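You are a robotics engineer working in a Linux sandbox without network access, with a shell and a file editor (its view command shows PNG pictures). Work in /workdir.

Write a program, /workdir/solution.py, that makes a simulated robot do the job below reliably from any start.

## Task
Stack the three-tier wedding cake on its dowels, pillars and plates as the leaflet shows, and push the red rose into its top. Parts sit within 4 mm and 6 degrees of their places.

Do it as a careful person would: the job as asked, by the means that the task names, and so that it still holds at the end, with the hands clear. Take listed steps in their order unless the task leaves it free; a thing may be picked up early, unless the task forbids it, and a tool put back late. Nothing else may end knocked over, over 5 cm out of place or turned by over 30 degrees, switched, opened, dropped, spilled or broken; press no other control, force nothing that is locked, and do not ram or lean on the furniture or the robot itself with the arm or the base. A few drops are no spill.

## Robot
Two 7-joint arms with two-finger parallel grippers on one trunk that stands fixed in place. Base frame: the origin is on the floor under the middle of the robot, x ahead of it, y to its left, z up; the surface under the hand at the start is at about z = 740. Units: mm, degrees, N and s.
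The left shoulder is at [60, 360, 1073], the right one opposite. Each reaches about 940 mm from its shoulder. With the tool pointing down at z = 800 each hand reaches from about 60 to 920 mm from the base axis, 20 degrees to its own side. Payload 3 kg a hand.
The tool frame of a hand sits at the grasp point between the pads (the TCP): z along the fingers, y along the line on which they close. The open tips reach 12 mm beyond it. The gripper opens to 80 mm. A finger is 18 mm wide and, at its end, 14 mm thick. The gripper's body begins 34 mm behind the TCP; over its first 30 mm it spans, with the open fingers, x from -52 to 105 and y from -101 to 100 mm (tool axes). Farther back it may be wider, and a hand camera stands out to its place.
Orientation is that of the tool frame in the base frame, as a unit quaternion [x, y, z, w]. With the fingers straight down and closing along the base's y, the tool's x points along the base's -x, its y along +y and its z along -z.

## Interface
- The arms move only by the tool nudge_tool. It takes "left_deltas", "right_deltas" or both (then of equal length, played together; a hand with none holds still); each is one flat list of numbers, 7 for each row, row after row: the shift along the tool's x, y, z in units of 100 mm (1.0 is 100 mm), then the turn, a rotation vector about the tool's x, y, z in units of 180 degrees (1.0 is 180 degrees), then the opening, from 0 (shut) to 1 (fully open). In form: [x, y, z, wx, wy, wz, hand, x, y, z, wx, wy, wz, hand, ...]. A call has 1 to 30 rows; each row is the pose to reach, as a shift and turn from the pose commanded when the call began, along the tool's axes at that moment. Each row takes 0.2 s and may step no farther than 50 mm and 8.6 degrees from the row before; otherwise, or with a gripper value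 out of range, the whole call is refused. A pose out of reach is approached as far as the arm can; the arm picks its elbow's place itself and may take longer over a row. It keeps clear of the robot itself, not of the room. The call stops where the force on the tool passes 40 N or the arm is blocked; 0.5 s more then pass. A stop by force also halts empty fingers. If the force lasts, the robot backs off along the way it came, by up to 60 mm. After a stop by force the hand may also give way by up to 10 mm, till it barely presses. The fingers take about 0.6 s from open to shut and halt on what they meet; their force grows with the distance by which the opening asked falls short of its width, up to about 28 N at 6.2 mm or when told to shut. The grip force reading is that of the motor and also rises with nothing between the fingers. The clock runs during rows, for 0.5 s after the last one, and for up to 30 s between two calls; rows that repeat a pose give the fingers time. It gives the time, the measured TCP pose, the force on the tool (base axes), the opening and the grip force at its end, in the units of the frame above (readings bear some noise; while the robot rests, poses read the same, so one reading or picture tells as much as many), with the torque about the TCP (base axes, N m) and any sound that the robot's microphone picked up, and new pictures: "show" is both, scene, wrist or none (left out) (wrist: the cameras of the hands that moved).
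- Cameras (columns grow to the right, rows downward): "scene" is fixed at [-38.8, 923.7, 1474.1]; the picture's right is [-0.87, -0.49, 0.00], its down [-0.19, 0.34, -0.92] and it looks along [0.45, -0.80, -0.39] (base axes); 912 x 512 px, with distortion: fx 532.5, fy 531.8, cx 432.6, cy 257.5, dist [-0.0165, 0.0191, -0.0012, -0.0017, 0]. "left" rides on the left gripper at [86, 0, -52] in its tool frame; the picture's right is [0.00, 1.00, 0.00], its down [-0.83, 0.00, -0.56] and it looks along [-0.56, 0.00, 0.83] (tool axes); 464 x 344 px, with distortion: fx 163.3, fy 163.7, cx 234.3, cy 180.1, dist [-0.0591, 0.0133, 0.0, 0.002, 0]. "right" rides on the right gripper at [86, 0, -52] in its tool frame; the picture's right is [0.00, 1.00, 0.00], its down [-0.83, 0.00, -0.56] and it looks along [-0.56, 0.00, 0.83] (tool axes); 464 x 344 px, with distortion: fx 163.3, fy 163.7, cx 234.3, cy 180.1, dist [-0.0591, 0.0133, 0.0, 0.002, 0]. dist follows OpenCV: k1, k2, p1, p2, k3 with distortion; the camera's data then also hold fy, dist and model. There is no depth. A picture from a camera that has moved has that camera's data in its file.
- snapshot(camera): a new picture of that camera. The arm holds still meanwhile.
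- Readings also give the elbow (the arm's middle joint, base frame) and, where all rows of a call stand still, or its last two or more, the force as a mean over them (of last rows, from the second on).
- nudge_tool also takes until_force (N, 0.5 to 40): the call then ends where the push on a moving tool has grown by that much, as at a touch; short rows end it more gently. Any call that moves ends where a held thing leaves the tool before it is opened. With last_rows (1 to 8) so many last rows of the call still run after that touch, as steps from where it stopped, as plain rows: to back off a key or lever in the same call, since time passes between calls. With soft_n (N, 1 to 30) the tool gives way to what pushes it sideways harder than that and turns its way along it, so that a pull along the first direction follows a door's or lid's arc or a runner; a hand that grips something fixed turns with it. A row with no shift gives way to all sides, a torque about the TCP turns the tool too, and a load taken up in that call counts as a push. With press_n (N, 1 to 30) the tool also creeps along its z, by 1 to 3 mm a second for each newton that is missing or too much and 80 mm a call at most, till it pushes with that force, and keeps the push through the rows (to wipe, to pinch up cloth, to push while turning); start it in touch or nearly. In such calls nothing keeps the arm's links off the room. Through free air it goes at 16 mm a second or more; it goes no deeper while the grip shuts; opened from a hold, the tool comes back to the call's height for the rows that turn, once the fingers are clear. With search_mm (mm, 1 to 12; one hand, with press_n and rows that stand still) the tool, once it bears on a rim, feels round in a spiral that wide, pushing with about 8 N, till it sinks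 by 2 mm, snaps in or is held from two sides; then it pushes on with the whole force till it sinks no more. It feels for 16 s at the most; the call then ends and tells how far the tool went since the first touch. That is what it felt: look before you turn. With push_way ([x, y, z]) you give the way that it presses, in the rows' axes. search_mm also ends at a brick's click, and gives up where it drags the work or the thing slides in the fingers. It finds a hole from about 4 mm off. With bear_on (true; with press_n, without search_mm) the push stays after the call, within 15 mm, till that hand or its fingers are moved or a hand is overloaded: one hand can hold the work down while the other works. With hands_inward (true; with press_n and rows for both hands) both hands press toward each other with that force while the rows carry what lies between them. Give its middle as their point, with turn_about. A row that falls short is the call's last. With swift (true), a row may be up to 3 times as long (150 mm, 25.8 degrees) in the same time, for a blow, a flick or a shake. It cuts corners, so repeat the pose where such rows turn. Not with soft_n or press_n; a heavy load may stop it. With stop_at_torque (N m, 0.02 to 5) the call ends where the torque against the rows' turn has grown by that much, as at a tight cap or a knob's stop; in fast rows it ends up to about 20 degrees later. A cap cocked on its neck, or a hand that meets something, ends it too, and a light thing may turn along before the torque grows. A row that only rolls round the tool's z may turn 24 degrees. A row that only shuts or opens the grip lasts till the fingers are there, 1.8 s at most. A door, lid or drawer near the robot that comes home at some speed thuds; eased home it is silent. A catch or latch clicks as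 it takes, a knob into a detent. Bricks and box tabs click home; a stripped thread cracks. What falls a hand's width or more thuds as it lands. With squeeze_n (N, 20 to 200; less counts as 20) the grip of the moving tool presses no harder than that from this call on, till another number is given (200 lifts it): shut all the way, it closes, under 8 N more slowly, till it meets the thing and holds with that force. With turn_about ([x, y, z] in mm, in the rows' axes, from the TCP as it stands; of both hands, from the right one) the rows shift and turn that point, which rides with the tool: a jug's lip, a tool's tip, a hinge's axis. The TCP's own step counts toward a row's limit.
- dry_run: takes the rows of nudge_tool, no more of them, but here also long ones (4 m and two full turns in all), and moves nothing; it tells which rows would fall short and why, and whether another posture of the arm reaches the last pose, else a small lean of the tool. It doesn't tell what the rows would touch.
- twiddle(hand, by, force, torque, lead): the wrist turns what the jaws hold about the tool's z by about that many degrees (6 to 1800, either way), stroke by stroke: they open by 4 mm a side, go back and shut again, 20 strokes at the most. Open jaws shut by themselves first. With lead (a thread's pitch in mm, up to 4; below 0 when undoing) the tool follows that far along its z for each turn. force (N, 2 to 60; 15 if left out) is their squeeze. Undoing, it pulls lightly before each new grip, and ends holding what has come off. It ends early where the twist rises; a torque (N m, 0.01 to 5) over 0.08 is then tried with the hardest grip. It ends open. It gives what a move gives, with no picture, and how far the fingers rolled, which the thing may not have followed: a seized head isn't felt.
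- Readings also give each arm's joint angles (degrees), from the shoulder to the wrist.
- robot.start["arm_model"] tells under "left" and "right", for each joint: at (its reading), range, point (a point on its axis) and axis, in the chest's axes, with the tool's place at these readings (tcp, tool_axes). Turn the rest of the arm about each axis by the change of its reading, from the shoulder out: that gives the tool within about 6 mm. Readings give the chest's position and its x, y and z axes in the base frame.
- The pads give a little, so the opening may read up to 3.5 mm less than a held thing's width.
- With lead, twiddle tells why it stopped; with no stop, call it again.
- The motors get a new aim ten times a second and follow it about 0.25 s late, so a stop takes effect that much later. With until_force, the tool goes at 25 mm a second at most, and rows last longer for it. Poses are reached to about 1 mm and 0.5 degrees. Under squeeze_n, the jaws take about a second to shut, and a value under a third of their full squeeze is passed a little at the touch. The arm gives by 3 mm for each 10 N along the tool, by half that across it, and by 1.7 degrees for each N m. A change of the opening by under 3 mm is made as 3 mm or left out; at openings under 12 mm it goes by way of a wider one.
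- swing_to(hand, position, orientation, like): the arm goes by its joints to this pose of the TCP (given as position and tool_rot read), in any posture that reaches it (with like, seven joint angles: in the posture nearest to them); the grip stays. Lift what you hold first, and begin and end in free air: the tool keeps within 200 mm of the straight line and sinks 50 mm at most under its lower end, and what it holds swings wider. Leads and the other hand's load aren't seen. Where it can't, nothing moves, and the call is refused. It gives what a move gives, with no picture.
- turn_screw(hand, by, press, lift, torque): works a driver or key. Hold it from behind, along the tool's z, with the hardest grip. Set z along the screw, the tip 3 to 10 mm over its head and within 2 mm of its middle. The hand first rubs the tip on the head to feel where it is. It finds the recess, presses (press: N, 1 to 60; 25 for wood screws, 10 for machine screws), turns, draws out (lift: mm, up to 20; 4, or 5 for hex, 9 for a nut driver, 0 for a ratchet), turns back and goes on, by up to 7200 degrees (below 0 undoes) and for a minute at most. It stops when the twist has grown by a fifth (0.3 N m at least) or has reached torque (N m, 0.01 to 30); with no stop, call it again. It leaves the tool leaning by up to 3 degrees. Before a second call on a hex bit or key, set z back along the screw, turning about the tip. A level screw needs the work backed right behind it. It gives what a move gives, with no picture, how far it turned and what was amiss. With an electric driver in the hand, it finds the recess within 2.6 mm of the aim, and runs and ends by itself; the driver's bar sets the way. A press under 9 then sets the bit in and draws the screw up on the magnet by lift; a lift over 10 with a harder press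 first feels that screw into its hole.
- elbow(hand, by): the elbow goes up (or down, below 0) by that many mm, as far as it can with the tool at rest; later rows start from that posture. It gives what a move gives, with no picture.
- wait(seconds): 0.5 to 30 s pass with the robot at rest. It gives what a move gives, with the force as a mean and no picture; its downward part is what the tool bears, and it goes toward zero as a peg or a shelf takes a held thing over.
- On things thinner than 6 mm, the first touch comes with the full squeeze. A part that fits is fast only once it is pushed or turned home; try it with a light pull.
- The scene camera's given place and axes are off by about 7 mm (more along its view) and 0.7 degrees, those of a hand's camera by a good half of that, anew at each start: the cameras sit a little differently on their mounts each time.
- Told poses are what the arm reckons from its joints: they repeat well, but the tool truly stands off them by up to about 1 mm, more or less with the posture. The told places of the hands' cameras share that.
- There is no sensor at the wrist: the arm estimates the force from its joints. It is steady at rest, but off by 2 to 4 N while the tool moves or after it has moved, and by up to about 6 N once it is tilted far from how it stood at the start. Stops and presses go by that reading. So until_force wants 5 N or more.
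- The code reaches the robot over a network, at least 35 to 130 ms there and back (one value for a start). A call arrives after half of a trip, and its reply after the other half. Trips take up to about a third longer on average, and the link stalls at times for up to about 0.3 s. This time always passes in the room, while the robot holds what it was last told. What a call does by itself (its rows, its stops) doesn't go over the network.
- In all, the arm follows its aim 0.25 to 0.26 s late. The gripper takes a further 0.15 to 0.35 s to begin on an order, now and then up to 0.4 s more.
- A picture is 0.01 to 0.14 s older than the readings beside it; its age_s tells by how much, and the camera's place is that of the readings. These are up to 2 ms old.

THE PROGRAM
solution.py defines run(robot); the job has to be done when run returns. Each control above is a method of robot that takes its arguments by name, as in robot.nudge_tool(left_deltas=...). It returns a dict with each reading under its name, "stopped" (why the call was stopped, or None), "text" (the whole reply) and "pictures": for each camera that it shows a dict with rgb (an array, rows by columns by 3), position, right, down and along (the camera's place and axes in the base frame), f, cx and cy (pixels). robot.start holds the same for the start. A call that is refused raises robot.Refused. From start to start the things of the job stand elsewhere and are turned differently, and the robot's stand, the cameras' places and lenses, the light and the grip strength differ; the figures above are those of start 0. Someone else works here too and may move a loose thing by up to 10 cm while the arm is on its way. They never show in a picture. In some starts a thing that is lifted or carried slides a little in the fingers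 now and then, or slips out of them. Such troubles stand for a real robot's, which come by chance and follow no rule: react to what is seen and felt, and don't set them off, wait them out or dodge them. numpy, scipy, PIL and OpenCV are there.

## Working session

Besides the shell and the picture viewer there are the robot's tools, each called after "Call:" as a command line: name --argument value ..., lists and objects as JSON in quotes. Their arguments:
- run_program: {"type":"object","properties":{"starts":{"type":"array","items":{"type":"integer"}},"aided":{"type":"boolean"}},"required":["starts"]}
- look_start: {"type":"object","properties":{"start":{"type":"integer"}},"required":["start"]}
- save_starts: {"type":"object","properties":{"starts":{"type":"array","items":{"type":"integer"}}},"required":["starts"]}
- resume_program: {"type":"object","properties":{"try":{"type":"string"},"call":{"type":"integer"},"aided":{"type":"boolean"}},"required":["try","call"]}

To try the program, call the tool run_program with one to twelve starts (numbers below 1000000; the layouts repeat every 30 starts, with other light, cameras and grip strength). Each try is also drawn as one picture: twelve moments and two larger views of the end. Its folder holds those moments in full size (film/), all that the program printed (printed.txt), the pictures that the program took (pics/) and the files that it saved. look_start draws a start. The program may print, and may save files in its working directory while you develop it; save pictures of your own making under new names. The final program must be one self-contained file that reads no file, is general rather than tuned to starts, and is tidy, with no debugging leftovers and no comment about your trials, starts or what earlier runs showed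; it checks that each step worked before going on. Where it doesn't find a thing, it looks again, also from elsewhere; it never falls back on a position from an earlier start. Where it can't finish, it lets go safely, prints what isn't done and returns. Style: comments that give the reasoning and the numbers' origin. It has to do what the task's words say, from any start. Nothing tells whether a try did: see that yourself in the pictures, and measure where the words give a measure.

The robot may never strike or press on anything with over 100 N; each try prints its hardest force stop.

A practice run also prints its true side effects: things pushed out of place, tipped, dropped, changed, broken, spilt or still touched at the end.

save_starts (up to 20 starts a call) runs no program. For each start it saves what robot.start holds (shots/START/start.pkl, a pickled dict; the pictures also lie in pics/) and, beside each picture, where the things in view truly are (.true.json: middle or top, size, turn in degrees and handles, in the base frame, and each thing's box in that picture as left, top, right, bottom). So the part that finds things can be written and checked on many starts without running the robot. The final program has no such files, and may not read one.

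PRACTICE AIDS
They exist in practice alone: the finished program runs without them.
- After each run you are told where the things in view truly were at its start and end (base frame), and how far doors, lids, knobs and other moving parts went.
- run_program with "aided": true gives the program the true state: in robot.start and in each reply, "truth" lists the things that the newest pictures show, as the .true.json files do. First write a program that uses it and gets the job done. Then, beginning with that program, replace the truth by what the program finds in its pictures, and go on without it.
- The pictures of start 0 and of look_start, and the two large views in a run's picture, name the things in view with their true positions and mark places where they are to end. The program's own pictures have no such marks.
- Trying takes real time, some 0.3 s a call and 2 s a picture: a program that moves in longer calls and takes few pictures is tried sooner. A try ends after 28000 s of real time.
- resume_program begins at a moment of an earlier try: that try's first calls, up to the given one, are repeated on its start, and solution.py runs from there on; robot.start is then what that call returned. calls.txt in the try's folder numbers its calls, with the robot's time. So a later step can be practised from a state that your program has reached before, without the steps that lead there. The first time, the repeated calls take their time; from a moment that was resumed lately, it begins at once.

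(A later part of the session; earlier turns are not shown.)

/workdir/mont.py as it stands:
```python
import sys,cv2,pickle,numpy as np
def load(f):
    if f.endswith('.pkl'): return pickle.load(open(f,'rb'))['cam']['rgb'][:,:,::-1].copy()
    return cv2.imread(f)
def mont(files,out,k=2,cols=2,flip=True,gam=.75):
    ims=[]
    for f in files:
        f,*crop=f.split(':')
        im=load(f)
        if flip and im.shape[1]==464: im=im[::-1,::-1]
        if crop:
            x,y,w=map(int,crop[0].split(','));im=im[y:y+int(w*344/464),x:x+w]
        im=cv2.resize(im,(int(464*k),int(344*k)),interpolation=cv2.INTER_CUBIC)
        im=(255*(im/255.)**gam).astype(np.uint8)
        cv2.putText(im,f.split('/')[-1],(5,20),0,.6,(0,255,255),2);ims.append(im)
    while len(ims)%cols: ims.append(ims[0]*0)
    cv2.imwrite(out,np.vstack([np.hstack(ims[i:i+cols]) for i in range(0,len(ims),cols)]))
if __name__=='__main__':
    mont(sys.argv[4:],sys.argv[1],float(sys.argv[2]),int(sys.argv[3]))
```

```bash
cd /workdir; D=runs/007_start3; head -43 $D/printed.txt | sed 's/ M \[[^]]*\]//; s/  */ /g' | cut -c1-215; python3 mont.py v/a.png 1 4 $D/{d1,d2,d4,e00,f00,d5,d6,p2,p4,p5,q1,q5}.pkl
```

```text
r t 2.6 to [ 630. -115. 930.] err [ 0.7 -0.2 -0.1] a 0.3 F [-1.22 -0.78 -0.69] gap 28.3 0.1 q [ 18 17 1 128 -40 6 46] 
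r t 4.5 to [ 629.5 -115. 862. ] err [0.2 0.1 0.2] a 0.2 F [ 0.26 -1.18 0.24] gap 28.3 0.1 q [ 31 27 -14 125 -51 -3 60] 
r t 6.5 to [ 629.5 -115. 862. ] err [0.2 0.1 0.3] a 0.2 F [-0.15 -1.45 0.26] gap 10.9 42.2 q [ 31 27 -14 125 -51 -3 60] 
r t 8.3 to [ 629.5 -115. 902. ] err [ 0. 0.3 -0.1] a 0.3 F [-0.84 -1.58 0.43] gap 10.9 41.8 q [ 24 21 -6 128 -46 2 53] 
r t 9.7 to [ 629.5 -115. 962. ] err [-0.2 0. -0.4] a 0.2 F [ 1.33 -0.96 1.05] gap 10.9 42.0 q [ 16 13 5 129 -35 9 41] 
r t 12.0 to [830.7 13.2 965. ] err [ 0.4 -0.2 0. ] a 0.2 F [ 0.14 -0.4 0.57] gap 10.9 41.8 q [ 14 53 18 66 -22 34 12] 
r t 13.1 to [830.7 13.2 955. ] err [ 0.3 -0.2 0.4] a 0.2 F [-0.35 -0.59 0.94] gap 10.9 42.2 q [ 14 54 17 66 -22 33 12] 
r t 14.4 to [833.7 13.2 954. ] err [0.2 0.2 0.3] a 0.2 F [ 0.43 -0.7 0.81] gap 10.9 42.2 q [ 14 54 17 65 -22 33 12] 
r t 17.2 to [833.7 13.2 940. ] err [-0.4 -0.1 0.4] a 0.5 F [-0.22 -0.26 1.13] gap 10.9 42.2 q [ 15 56 17 64 -22 33 12] 
r t 18.5 to [833.7 13.2 954. ] err [-0.6 -0.1 0. ] a 0.3 F [-0.96 -0.74 -0.14] gap 10.9 42.3 q [ 15 54 17 65 -22 34 12] 
r t 19.7 to [832.7 13.2 954. ] err [0.4 0. 0. ] a 0.3 F [-1.21 -0.59 -0.57] gap 10.9 41.9 q [ 15 54 17 65 -22 34 12] 
r t 22.3 to [832.7 13.2 940. ] err [ 0. -0.4 0.4] a 0.3 F [ 0.24 -0.5 0.19] gap 10.9 41.8 q [ 15 55 17 65 -22 32 12] 
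r t 23.6 to [832.7 13.2 954. ] err [ 0.1 -0.4 0.2] a 0.3 F [-0.6 -0.11 0.86] gap 10.9 41.8 q [ 15 54 17 65 -22 34 12] 
r t 24.7 to [830.7 15.2 954. ] err [-0.2 -0.3 -0.1] a 0.3 F [ 0.47 -0.54 0.37] gap 10.9 42.0 q [ 15 54 17 65 -22 33 12] 
r t 26.1 to [830.7 15.2 940. ] err [-0.6 -0.2 10.4] a 0.3 F [-1.1 -0.2 1.4] gap 10.9 42.7 q [ 15 54 17 65 -22 33 12] STOP stopped in row 4 (right hand): the force on the tool changed by as much as was asked; the sto
r t 27.4 to [830.1 15. 964.4] err [0. 0.1 0.2] a 0.0 F [ 0.29 0.02 -1.04] gap 10.9 41.6 q [ 15 53 17 65 -22 34 12] 
r t 28.6 to [830.7 11.2 954. ] err [0.5 0.2 0.2] a 0.4 F [-0.1 -0.13 -0.3 ] gap 10.9 41.6 q [ 14 54 17 66 -22 32 11] 
r t 31.2 to [830.7 11.2 940. ] err [0.1 1.2 1.4] a 0.5 F [3.23 2.15 1.77] gap 10.9 42.1 q [ 15 54 17 66 -22 31 12] 
r t 32.5 to [830.7 11.2 954. ] err [0.6 0.3 0.1] a 0.5 F [ 0.54 -1.43 0.48] gap 10.9 42.2 q [ 15 54 17 66 -22 33 11] 
r t 33.6 to [828.7 13.2 954. ] err [0.3 0. 0.1] a 0.5 F [ 0.15 -1.61 0.36] gap 10.9 41.5 q [ 15 53 17 66 -22 33 12] 
r t 35.5 to [828.7 13.2 940. ] err [-0.1 0.5 10.3] a 0.5 F [-0.3 -0.6 1.7] gap 10.9 41.9 q [ 15 54 16 66 -22 32 12] STOP stopped in row 6 (right hand): the force on the tool changed by as much as was asked; the stop
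r t 36.8 to [828.6 13.7 964.3] err [ 0. -0.2 -0.6] a 0.6 F [ 0.61 -0.9 0.52] gap 10.9 41.6 q [ 14 52 17 67 -21 33 11] 
r t 37.9 to [830.7 13.2 954. ] err [-0.1 -0.1 -0.6] a 0.4 F [ 0.15 -0.05 -1.47] gap 10.9 42.1 q [ 15 54 17 66 -22 33 12] 
r t 40.4 to [830.7 13.2 940. ] err [ 0.7 -0.2 -0.3] a 0.4 F [1.04 0.38 0.08] gap 10.9 42.0 q [ 15 55 16 66 -22 32 12] 
r t 42.5 to [830.7 13.2 922. ] err [0.9 0.2 0.1] a 0.4 F [-0.99 -0.18 0.35] gap 10.9 42.5 q [ 15 56 16 66 -22 30 12] 
r t 44.4 to [830.7 13.2 904. ] err [0.9 0.4 0.2] a 0.4 F [ 0.12 -0.65 0.89] gap 10.9 42.4 q [ 16 58 15 65 -22 29 12] 
r t 46.4 to [830.7 13.2 886. ] err [0.8 0.2 0.1] a 0.3 F [-0.07 -2.25 1.37] gap 10.9 42.1 q [ 16 60 15 64 -22 28 13] 
r t 48.4 to [830.7 13.2 868. ] err [0.9 0.4 5.6] a 0.3 F [-1.81 -2.99 8.73] gap 10.9 42.1 q [ 16 61 14 64 -22 27 13] 
r t 49.9 to [830.7 13.2 850. ] err [ 1.2 0.5 22.6] a 0.7 F [ 0.3 -2.2 2.7] gap 10.9 41.6 q [ 16 61 14 64 -22 26 13] STOP stopped in row 4 (right hand): the force on the tool changed by as much as was asked; the stop
r t 51.7 to [831.9 13.7 872.6] err [-0.8 -0.2 -1. ] a 0.5 F [-0.73 -0.45 0.76] gap 28.0 0.1 q [ 16 61 14 64 -22 26 13] 
r t 53.1 to [831.9 13.7 932.6] err [-0.2 -0.4 -0.9] a 0.5 F [-0.16 -0.51 0.34] gap 28.0 0.1 q [ 16 56 15 66 -21 31 12] 
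 T long cake dowel [831.0, 13.0, 825.0] -79.0 0 [765.0, 885.0]
 T long cake dowel [630.0, -163.0, 814.0] -90.0 0 [754.0, 874.0]
 T long cake dowel [630.0, -211.0, 814.0] -90.0 0 [754.0, 874.0]
 T long cake dowel [630.0, -259.0, 814.0] -90.0 0 [754.0, 874.0]
r t 55.1 to [ 697. -115. 930.] err [ 0.2 -0.1 0.2] a 0.4 F [-1.26 -1.32 -0.49] gap 44.0 0.1 q [ 16 25 3 117 -27 9 32] 
r t 57.6 to [ 696.5 -115. 795. ] err [0.1 1. 7.2] a 1.6 F [ 0. 1.04 13.17] gap 44.0 0.0 q [ 25 42 -8 112 -30 -2 38] 
r t 59.8 to [ 696.5 -115. 795. ] err [-0.3 0.8 7.3] a 1.5 F [ 0.4 -0.01 13.83] gap 24.9 42.0 q [ 25 42 -8 112 -30 -2 38] 
r t 61.7 to [ 696.5 -115. 935. ] err [ 0.2 -0.2 -0.1] a 0.2 F [-0.05 -1.41 0.67] gap 24.9 41.5 q [ 15 24 4 117 -28 10 33] 
r t 63.7 to [830.7 13.2 937. ] err [0.2 0.6 1.7] a 0.2 F [-0.77 -2.16 3.91] gap 24.9 42.2 q [ 15 55 16 66 -21 32 12] 
r t 64.9 to [830.7 13.2 929. ] err [ 0.4 -0.1 7.5] a 0.6 F [ 0.86 -1.53 12.1 ] gap 24.9 42.2 q [ 15 55 16 66 -22 30 12] 
r t 66.4 to [830.9 13.2 920. ] err [ 0.44 -0.16 16.4 ] a 0.4 F [ 0.7 -0.2 3. ] gap 24.9 41.9 q [ 15 55 16 66 -21 30 12] STOP stopped in row 4 (right hand): the force on the tool changed by as much as was asked; the 
r t 68.2 to [831.3 13. 936.4] err [-0.6 0. -0.9] a 0.5 F [ 0.83 -1.13 1.93] gap 43.7 0.1 q [ 15 55 16 66 -21 31 11] 
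```

View /workdir/v/a.png

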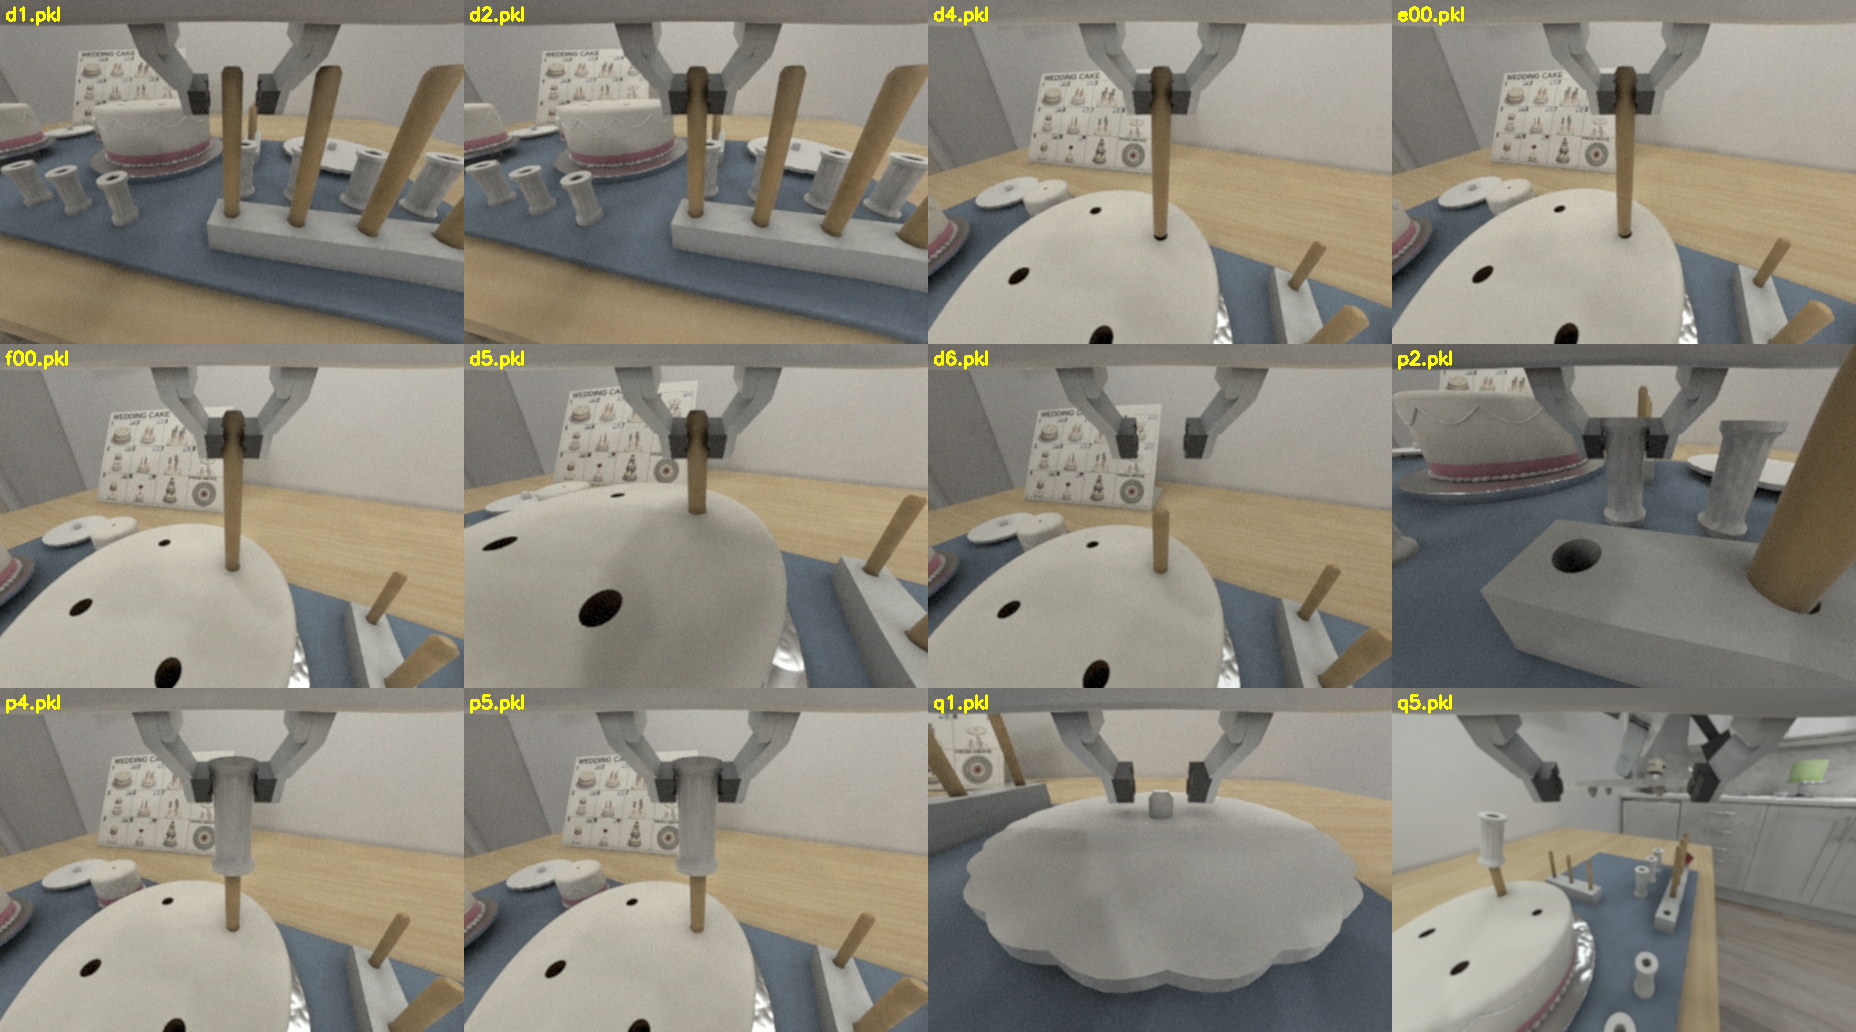

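```bash
cd /workdir; D=runs/007_start3; awk '$2>25 && $2<72' $D/calls.txt | tr '\n' ';' | sed 's/ s nudge_tool//g; s/ s snapshot/s/g'; echo; grep -h "STOP" $D/printed.txt | cut -c150-600; echo "def run(robot): print(robot.start['text'][-400:])" > solution.py
```

```text
25 26.1;26 26.2s;27 27.4;28 28.6;29 28.6s;30 31.2;31 31.3s;32 32.5;33 33.6;34 33.7s;35 35.5;36 35.6s;37 36.8;38 37.9;39 38.0s;40 40.4;41 40.5s;42 42.5;43 44.4;44 46.4;45 48.4;46 49.9;47 49.9s;48 51.7;49 53.1;50 53.2s;51 55.1;52 55.2s;53 57.6;54 57.7s;55 59.8;56 59.9s;57 61.7;58 63.7;59 63.7s;60 64.9;61 65.0s;62 66.4;63 66.5s;64 68.2;65 69.6;66 69.7s;
P stopped in row 4 (right hand): the force on the tool changed by as much as was asked; the  stopped in row 4 (right hand): the force on the tool changed by as much as was asked; the commanded pose now lies on the row's line, as far along as the tool got
P stopped in row 6 (right hand): the force on the tool changed by as much as was asked; the  stopped in row 6 (right hand): the force on the tool changed by as much as was asked; the commanded pose now lies on the row's line, as far along as the tool got
P stopped in row 4 (right hand): the force on the tool changed by as much as was asked; the  stopped in row 4 (right hand): the force on the tool changed by as much as was asked; the commanded pose now lies on the row's line, as far along as the tool got
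STOP stopped in row 4 (right hand): the force on the tool changed by as much as was asked; the  stopped in row 4 (right hand): the force on the tool changed by as much as was asked; the commanded pose now lies on the row's line, as far along as the tool got
 stopped in row 17 (right hand): the arm was blocked (forearm on something outside); the co the right forearm leant on something, up to 46 N hardest press of base, trunk or arm so far: 46 N stops so far: 1 stopped in row 17 (right hand): the arm was blocked (forearm on something outside); the commanded pose is now the measured one
```

Call:
resume_program --try "runs/007_start3" --call 44

```text
start 3: the program ran to its end; ended at 46 s after 0 calls; force stops 0; side effects: long dowel is still touched; picture: runs/008_start3/film.png
truly, at the start (base frame, mm): bottom cake tier middle [795.0, 50.0, 796.0], turned -90.0 degrees; long cake dowel middle [630.0, -115.0, 814.0], turned -90.0 degrees; long cake pillar middle [697.0, -115.0, 780.0], turned -90.0 degrees; long cake dowel middle [630.0, -163.0, 814.0], turned -90.0 degrees; long cake pillar middle [697.0, -177.0, 780.0], turned -90.0 degrees; long cake dowel middle [630.0, -211.0, 814.0], turned -90.0 degrees; long cake pillar middle [697.0, -239.0, 780.0], turned -90.0 degrees; long cake dowel middle [630.0, -259.0, 814.0], turned -90.0 degrees; long cake pillar middle [697.0, -301.0, 780.0], turned -90.0 degrees; large separator plate middle [830.0, -255.0, 765.0], turned -90.0 degrees; middle cake tier middle [700.0, 320.0, 808.0], turned -90.0 degrees; short cake dowel middle [780.0, -115.0, 797.0], turned -90.0 degrees; short cake pillar middle [630.0, 110.0, 772.0], turned -90.0 degrees; short cake dowel middle [830.0, -115.0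, 797.0], turned -90.0 degrees; short cake pillar middle [630.0, 50.0, 772.0], turned -90.0 degrees; short cake dowel middle [880.0, -115.0, 797.0], turned -90.0 degrees
truly, at the end (base frame, mm): bottom cake tier middle [795.0, 50.0, 796.0], turned -90.0 degrees; long cake dowel middle [831.0, 13.0, 837.0], turned -78.0 degrees; long cake pillar middle [697.0, -115.0, 780.0], turned -90.0 degrees; long cake dowel middle [630.0, -163.0, 814.0], turned -90.0 degrees; long cake pillar middle [697.0, -177.0, 780.0], turned -90.0 degrees; long cake dowel middle [630.0, -211.0, 814.0], turned -90.0 degrees; long cake pillar middle [697.0, -239.0, 780.0], turned -90.0 degrees; long cake dowel middle [630.0, -259.0, 814.0], turned -90.0 degrees; long cake pillar middle [697.0, -301.0, 780.0], turned -90.0 degrees; large separator plate middle [830.0, -255.0, 765.0], turned -90.0 degrees; middle cake tier middle [700.0, 320.0, 808.0], turned -90.0 degrees; short cake dowel middle [780.0, -115.0, 797.0], turned -90.0 degrees; short cake pillar middle [630.0, 110.0, 772.0], turned -90.0 degrees; short cake dowel middle [830.0, -115.0, 797.0], turned -90.0 degrees; short cake pillar middle [630.0, 50.0, 772.0], turned -90.0 degrees; short cake dowel middle [880.0, -115.0, 797.0], turned -90.0 degrees
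1, -2.3, 1.5]
right_mean force: [-0.07, -2.25, 1.37]
right_moment: [0.17, -0.09, 0.24]
right_finger_gap: 10.9
right_grasp_force: 42.3
right_joint angles: [16.1, 59.9, 14.6, 64.5, -22.3, 27.6, 12.6]
right_elbow: [355.0, -252.9, 1163.0]
right joints allow a turn about the tool's z of: [130.0, -230.0]
chest position: [-0.0, -0.1, 1073.0]
chest axes: [[1.0, 0.0, 0.0], [0.0, 1.0, 0.0], [0.0, 0.0, 1.0]]
```

Call:
resume_program --try "runs/007_start3" --call 57

```text
start 3: the program ran to its end; ended at 62 s after 0 calls; force stops 0; side effects: bottom tier broken; long pillar is still touched; picture: runs/009_start3/film.png
truly, at the start (base frame, mm): bottom cake tier middle [795.0, 50.0, 796.0], turned -90.0 degrees; long cake dowel middle [630.0, -115.0, 814.0], turned -90.0 degrees; long cake pillar middle [697.0, -115.0, 780.0], turned -90.0 degrees; long cake dowel middle [630.0, -163.0, 814.0], turned -90.0 degrees; long cake pillar middle [697.0, -177.0, 780.0], turned -90.0 degrees; long cake dowel middle [630.0, -211.0, 814.0], turned -90.0 degrees; long cake pillar middle [697.0, -239.0, 780.0], turned -90.0 degrees; long cake dowel middle [630.0, -259.0, 814.0], turned -90.0 degrees; long cake pillar middle [697.0, -301.0, 780.0], turned -90.0 degrees; large separator plate middle [830.0, -255.0, 765.0], turned -90.0 degrees; middle cake tier middle [700.0, 320.0, 808.0], turned -90.0 degrees; short cake dowel middle [780.0, -115.0, 797.0], turned -90.0 degrees; short cake pillar middle [630.0, 110.0, 772.0], turned -90.0 degrees; short cake dowel middle [830.0, -115.0, 797.0], turned -90.0 degrees; short cake pillar middle [630.0, 50.0, 772.0], turned -90.0 degrees; short cake dowel middle [880.0, -115.0, 797.0], turned -90.0 degrees
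truly, at the end (base frame, mm): bottom cake tier middle [795.0, 50.0, 795.0], turned -90.0 degrees; long cake dowel middle [831.0, 13.0, 825.0], turned -79.0 degrees; long cake pillar middle [697.0, -116.0, 913.0], turned -90.0 degrees; long cake dowel middle [630.0, -163.0, 814.0], turned -90.0 degrees; long cake pillar middle [697.0, -177.0, 780.0], turned -90.0 degrees; long cake dowel middle [630.0, -211.0, 814.0], turned -90.0 degrees; long cake pillar middle [697.0, -239.0, 780.0], turned -90.0 degrees; long cake dowel middle [630.0, -259.0, 814.0], turned -90.0 degrees; long cake pillar middle [697.0, -301.0, 780.0], turned -90.0 degrees; large separator plate middle [830.0, -255.0, 765.0], turned -90.0 degrees; middle cake tier middle [700.0, 320.0, 808.0], turned -90.0 degrees; short cake dowel middle [780.0, -115.0, 797.0], turned -90.0 degrees; short cake pillar middle [630.0, 110.0, 772.0], turned -90.0 degrees; short cake dowel middle [830.0, -115.0, 797.0], turned -90.0 degrees; short cake pillar middle [630.0, 50.0, 772.0], turned -90.0 degrees; short cake dowel middle [880.0, -115.0, 797.0], turned -90.0 degrees
.0, -1.5, 0.5]
right_mean force: [-0.05, -1.41, 0.67]
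right_moment: [0.49, 0.07, -0.02]
right_finger_gap: 24.9
right_grasp_force: 42.3
right_joint angles: [14.8, 24.5, 4.2, 117.0, -28.4, 9.8, 32.9]
right_elbow: [258.0, -301.9, 1326.0]
right joints allow a turn about the tool's z of: [150.0, -270.0]
chest position: [-0.1, -0.1, 1073.0]
chest axes: [[1.0, 0.0, 0.0], [0.0, 1.0, 0.0], [0.0, 0.0, 1.0]]
```

Call:
resume_program --try "runs/007_start3" --call 65

```text
start 3: the program ran to its end; ended at 70 s after 0 calls; force stops 0; side effects: bottom tier broken; picture: runs/010_start3/film.png
truly, at the start (base frame, mm): bottom cake tier middle [795.0, 50.0, 796.0], turned -90.0 degrees; long cake dowel middle [630.0, -115.0, 814.0], turned -90.0 degrees; long cake pillar middle [697.0, -115.0, 780.0], turned -90.0 degrees; long cake dowel middle [630.0, -163.0, 814.0], turned -90.0 degrees; long cake pillar middle [697.0, -177.0, 780.0], turned -90.0 degrees; long cake dowel middle [630.0, -211.0, 814.0], turned -90.0 degrees; long cake pillar middle [697.0, -239.0, 780.0], turned -90.0 degrees; long cake dowel middle [630.0, -259.0, 814.0], turned -90.0 degrees; long cake pillar middle [697.0, -301.0, 780.0], turned -90.0 degrees; large separator plate middle [830.0, -255.0, 765.0], turned -90.0 degrees; middle cake tier middle [700.0, 320.0, 808.0], turned -90.0 degrees; short cake dowel middle [780.0, -115.0, 797.0], turned -90.0 degrees; short cake pillar middle [630.0, 110.0, 772.0], turned -90.0 degrees; short cake dowel middle [830.0, -115.0, 797.0], turned -90.0 degrees; short cake pillar middle [630.0, 50.0, 772.0], turned -90.0 degrees; short cake dowel middle [880.0, -115.0, 797.0], turned -90.0 degrees
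truly, at the end (base frame, mm): bottom cake tier middle [795.0, 50.0, 795.0], turned -90.0 degrees; long cake dowel middle [831.0, 12.0, 824.0], turned -75.0 degrees; long cake pillar middle [822.0, 8.0, 905.0], turned -74.0 degrees; long cake dowel middle [630.0, -163.0, 814.0], turned -90.0 degrees; long cake pillar middle [697.0, -177.0, 780.0], turned -90.0 degrees; long cake dowel middle [630.0, -211.0, 814.0], turned -90.0 degrees; long cake pillar middle [697.0, -239.0, 780.0], turned -90.0 degrees; long cake dowel middle [630.0, -259.0, 814.0], turned -90.0 degrees; large separator plate middle [830.0, -255.0, 765.0], turned -90.0 degrees; middle cake tier middle [700.0, 320.0, 808.0], turned -90.0 degrees; short cake dowel middle [780.0, -115.0, 797.0], turned -90.0 degrees; short cake pillar middle [630.0, 110.0, 772.0], turned -90.0 degrees; short cake dowel middle [830.0, -115.0, 797.0], turned -90.0 degrees; short cake pillar middle [630.0, 50.0, 772.0], turned -90.0 degrees; short cake dowel middle [880.0, -115.0, 797.0], turned -90.0 degrees; short cake pillar middle [630.0, -10.0, 772.0], turned -90.0 degrees
0.6, 0.3, 0.1]
right_mean force: [-0.63, 0.06, 0.07]
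right_moment: [0.15, -0.09, -0.06]
right_finger_gap: 43.7
right_grasp_force: 0.1
right_joint angles: [14.8, 50.9, 17.1, 64.6, -19.6, 36.8, 10.1]
right_elbow: [339.0, -260.9, 1211.0]
right joints allow a turn about the tool's z of: [130.0, -230.0]
chest position: [-0.0, -0.1, 1073.0]
chest axes: [[1.0, 0.0, 0.0], [0.0, 1.0, 0.0], [0.0, 0.0, 1.0]]
```

```bash
cd /workdir; ls; cat lib0.py; cat cal0.py
```

```text
cal0.py
chk.py
ex1.py
lib0.py
meas.py
mont.py
pics
reach.py
runs
shots
solution.py
start0
tri.py
v
import numpy as np, pickle
from scipy.spatial.transform import Rotation as Rot
np.set_printoptions(suppress=True,precision=2,linewidth=200)
DOWN=np.diag([-1.,1.,-1.])
def rz(a): return Rot.from_euler('z',a,degrees=True).as_matrix()
def tool(yaw=0,pitch=0,roll=0):
    return rz(yaw)@Rot.from_euler('y',-pitch,degrees=True).as_matrix()@DOWN@rz(roll)
def rod(a,t):
    K=np.array([[0,-a[2],a[1]],[a[2],0,-a[0]],[-a[1],a[0],0]]);return np.eye(3)+np.sin(t)*K+(1-np.cos(t))*K@K
class Kin:
    def __init__(s,start,side):
        m=start['arm_model'][side];C=np.array(start['chest axes']).T;c=np.array(start['chest position'])
        s.at=np.array(m['at']);s.lim=np.array(m['range']);s.pt=np.array(m['point'])@C.T+c;s.ax=np.array(m['axis'])@C.T
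        s.ax/=np.linalg.norm(s.ax,axis=1)[:,None];s.tcp=C@m['tcp']+c;s.R=C@np.array(m['tool_axes']).T
    def fk(s,q):
        R=np.eye(3);t=np.zeros(3);P=[];A=[]
        for i in range(7):
            P.append(R@s.pt[i]+t);A.append(R@s.ax[i])
            r=rod(s.ax[i],np.radians(q[i]-s.at[i]));t=t+R@(s.pt[i]-r@s.pt[i]);R=R@r
        return R@s.tcp+t,R@s.R,np.array(P),np.array(A)
    def ik(s,p,R,q0,it=60):
        q=np.array(q0,float)
        for _ in range(it):
            t,r,P,A=s.fk(q);e=np.r_[(p-t)/300,Rot.from_matrix(R@r.T).as_rotvec()]
            J=np.c_[np.cross(A,t-P)/300,A].T
            Ji=J.T@np.linalg.inv(J@J.T+1e-3*np.eye(6));z=np.zeros(7);z[2]=-np.radians(q[2])*.5
            d=np.degrees(Ji@e+(np.eye(7)-Ji@J)@z);d*=min(1,20/max(1e-9,abs(d).max()))
            q=np.clip(q+d,s.lim[:,0],s.lim[:,1]);q[3]=max(q[3],28)
            if abs(d).max()<.05:break
        t,r,P,A=s.fk(q)
        return q,np.linalg.norm(p-t)+3*np.degrees(Rot.from_matrix(R@r.T).magnitude()),np.linalg.norm(P[4]-P[0])
class Arm:
    def __init__(s,robot,side):
        s.r=robot;s.side=side;s.read(robot.start);s.sync();s.open=min(1,s.gap/80) if s.gf<3 else 0
    def sync(s): s.cp=s.p.copy();s.cR=s.R.copy()
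    def read(s,o):
        k=s.side+'_';s.o=o
        s.p=np.array(o[k+'position'],float);s.R=Rot.from_quat(o[k+'tool_rot']).as_matrix();s.gap=o[k+'finger_gap'];s.F=np.array(o.get(k+'mean force',o[k+'contact_force']));s.q=o[k+'joint angles'];s.M=np.array(o[k+'moment']);s.gf=o[k+'grasp_force']
    def say(s,p,R,o):
        print(s.side[0],'t',o['clock'],'to',np.round(p,1),'err',s.p-p,'a %.1f'%np.degrees(Rot.from_matrix(R.T@s.R).magnitude()),'F',s.F,'M',s.M,'gap',s.gap,s.gf,'q',np.round(s.q).astype(int),'STOP '+str(o['stopped'])[:90] if o['stopped'] else '',*[l for l in o['text'].split('\n') if not l.startswith(('left_','right_','clock','chest','left joints','right joints'))])
    def rows(s,w):
        rows=[]
        for a,b in w: rows+=list(s.cR.T@(a-s.cp)/100)+list(Rot.from_matrix(s.cR.T@b).as_rotvec()/np.pi)+[s.open]
        return [float(x) for x in rows]
    def path(s,p,R,step,astep,n=None):
        p0,R0=s.cp.copy(),s.cR.copy()
        rv=Rot.from_matrix(R0.T@R).as_rotvec()
        n=n or max(1,int(np.ceil(max(np.linalg.norm(p-p0)/step,np.degrees(np.linalg.norm(rv))/astep))))
        return [(p0+(p-p0)*i/n,R0@Rot.from_rotvec(rv*i/n).as_matrix()) for i in range(1,n+1)]
    def move(s,p=None,R=None,open=None,step=40,astep=7,hold=2,show=None,free=False,**kw):
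        p=s.cp if p is None else np.array(p,float);R=s.cR if R is None else R
        if open is not None: s.open=open
        W=s.path(p,R,step,astep);W+=[W[-1]]*hold
        while W:
            w,W=W[:30],W[30:];k=dict(kw)
            if show and not W:k['show']=show
            o=s.r.nudge_tool(**{s.side+'_deltas':s.rows(w)},**k);s.read(o)
            s.cp,s.cR=w[-1][0].copy(),w[-1][1].copy()
            if o['stopped'] or np.linalg.norm(s.p-s.cp)>12 or 'press_n' in kw:
                s.sync();break
        if free and not o['stopped']:
            s.cp=s.cp+.4*(s.p-s.cp);s.cR=s.cR@Rot.from_rotvec(.4*Rot.from_matrix(s.cR.T@s.R).as_rotvec()).as_matrix()
        s.say(p,R,o)
        return o
    def by(s,d,**kw): return s.move(s.cp+np.array(d,float),**kw)
    def roll(s,a):
        for i in range(2): s.move(R=s.cR@rz(a/2),hold=0)
    def campose(s,c,R):
        return np.array(c,float)-R@np.array([86,0,-52.])
    def look(s,c,R,name):
        o=s.move(s.campose(c,R),R,hold=3,show='wrist')
        save(name,o,s.side)
    def snap(s,name,cam=None):
        o=s.r.snapshot(camera=cam or s.side);save(name,o,cam or s.side)
def save(name,o,side):
    pickle.dump(dict(cam=o['pictures'][side],o={k:v for k,v in o.items() if k!='pictures'}),open(name+'.pkl','wb'))
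def both(L,Rr,pl,pr,Rl=None,Rr_=None,step=20,astep=5,hold=2,**kw):
    Rl=L.cR if Rl is None else Rl;Rr_=Rr.cR if Rr_ is None else Rr_;pl=np.array(pl,float);pr=np.array(pr,float)
    n=max(len(L.path(pl,Rl,step,astep)),len(Rr.path(pr,Rr_,step,astep)))
    A=L.path(pl,Rl,0,0,n);B=Rr.path(pr,Rr_,0,0,n);A+=[A[-1]]*hold;B+=[B[-1]]*hold
    while A:
        a,A,b,B=A[:30],A[30:],B[:30],B[30:]
        o=L.r.nudge_tool(left_deltas=L.rows(a),right_deltas=Rr.rows(b),**kw)
        for s,w in((L,a),(Rr,b)):
            s.read(o);s.cp,s.cR=w[-1][0].copy(),w[-1][1].copy()
            if o['stopped']:s.sync()
        if o['stopped']:break
    L.say(pl,Rl,o);Rr.say(pr,Rr_,o);return o
def truth(o,*names):
    for t in o.get('truth',[]):
        if any(n in t['name'] for n in names): print('   T',t['name'],t['centre'],t['yaw'],t['tilt'],t['foot_top_z'])
def ev(a): return np.array([np.cos(np.radians(a)),np.sin(np.radians(a)),0])
Z=np.array([0,0,1.])
import numpy as np,cv2,pickle,glob
from scipy.spatial.transform import Rotation as Rot
from scipy.optimize import least_squares
np.set_printoptions(suppress=True,precision=2,linewidth=200)
class V:
    def __init__(s,f):
        d=pickle.load(open(f,'rb'));s.name=f.split('/')[-1][:-4];c=s.c=d['cam'];s.o=d['o'];s.rgb=c['rgb']
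        s.p0=np.array(c['position']);s.R0=np.array([c['right'],c['down'],c['along']]).T
        s.K=np.array([[c['f'],0,c['cx']],[0,c['fy'],c['cy']],[0,0,1]]);s.D=np.array(c['dist'],float);s.m=np.zeros(6)
    def pose(s,m=None):
        m=s.m if m is None else m
        return s.p0+s.R0@m[:3],s.R0@Rot.from_rotvec(np.radians(m[3:6])).as_matrix()
    def proj(s,P,m=None):
        p,R=s.pose(m);Q=(np.atleast_2d(P)-p)@R;x,y=Q[:,0]/Q[:,2],Q[:,1]/Q[:,2];r=x*x+y*y;k1,k2,p1,p2,k3=s.D
        g=1+k1*r+k2*r*r+k3*r**3
        return np.c_[(x*g+2*p1*x*y+p2*(r+2*x*x))*s.K[0,0]+s.K[0,2],(y*g+p1*(r+2*y*y)+2*p2*x*y)*s.K[1,1]+s.K[1,2]]
    def ray(s,uv,m=None):
        p,R=s.pose(m);n=cv2.undistortPointsIter(np.array(uv,float).reshape(-1,1,2),s.K,s.D,None,None,(3,30,1e-9))[:,0]
        d=np.c_[n,np.ones(len(n))]@R.T;return p,d/np.linalg.norm(d,axis=1)[:,None]
    def atz(s,uv,z):
        p,d=s.ray(uv);return p+d*((z-p[2])/d[:,2])[:,None]
def dots(rgb):
    g=cv2.GaussianBlur(rgb.astype(np.float32).mean(2),(0,0),.6)
    bg=cv2.morphologyEx(g,cv2.MORPH_CLOSE,cv2.getStructuringElement(cv2.MORPH_ELLIPSE,(25,25)))
    r=g/bg;n,lab,st,ce=cv2.connectedComponentsWithStats((r<.55).astype(np.uint8));out=[]
    for i in range(1,n):
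        x,y,w,h,a=st[i]
        if a<5 or a>500 or x<4 or y<4 or x+w>460 or y+h>340: continue
        sl=np.s_[y-4:y+h+4,x-4:x+w+4];m=(lab[sl]==i).astype(np.uint8)
        m2=cv2.dilate(m,np.ones((5,5)))>0;ring=(cv2.dilate(m,np.ones((9,9)))>0)&~m2
        b=g[sl][ring]
        if b.std()>.08*b.mean() or g[sl][m>0].min()>.35*b.mean(): continue
        w_=np.clip(.9-g[sl]/np.median(b),0,.7)*m2;yy,xx=np.mgrid[sl]
        out.append(((w_*xx).sum()/w_.sum(),(w_*yy).sum()/w_.sum(),a))
    return np.array(out).reshape(-1,3)
H0=np.array([[795+a,50+b,842] for a in(-35,35) for b in(-35,35)]+[[700+35*np.cos(t),320+35*np.sin(t),844] for t in np.radians([0,120,240])]+[[870,220,800]],float)
def calib(vs,H=H0,fix=False,verbose=True):
    obs=[]
    for v in vs:
        for d in dots(v.rgb):
            e=np.linalg.norm(v.proj(H)-d[:2],axis=1);j=e.argmin()
            if e[j]<14: obs.append((v,j,d[:2]))
    def f(x):
        P=H if fix else x[6:].reshape(-1,3)
        return np.r_[np.concatenate([v.proj(P[j],x[:6])[0]-u for v,j,u in obs]),x[:3]/40,x[3:6]/4,(x[6:]-H.ravel())/500]
    r=least_squares(f,np.r_[np.zeros(6),H.ravel()],loss='soft_l1',f_scale=.5)
    for v in vs:v.m=r.x[:6]
    if verbose:
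        res=r.fun[:2*len(obs)]
        print('n',len(obs),'rms',res.std(),'mount',r.x[:6],'sd',np.sqrt(np.diag(np.linalg.inv(r.jac.T@r.jac)))[:6]*res.std());print(r.x[6:].reshape(-1,3))
    return r.x[:6],r.x[6:].reshape(-1,3)
if __name__=='__main__':
    for pat in('l?','r?'):
        calib([V(f) for f in sorted(glob.glob(f'runs/004_start3/{pat}.pkl'))])
```

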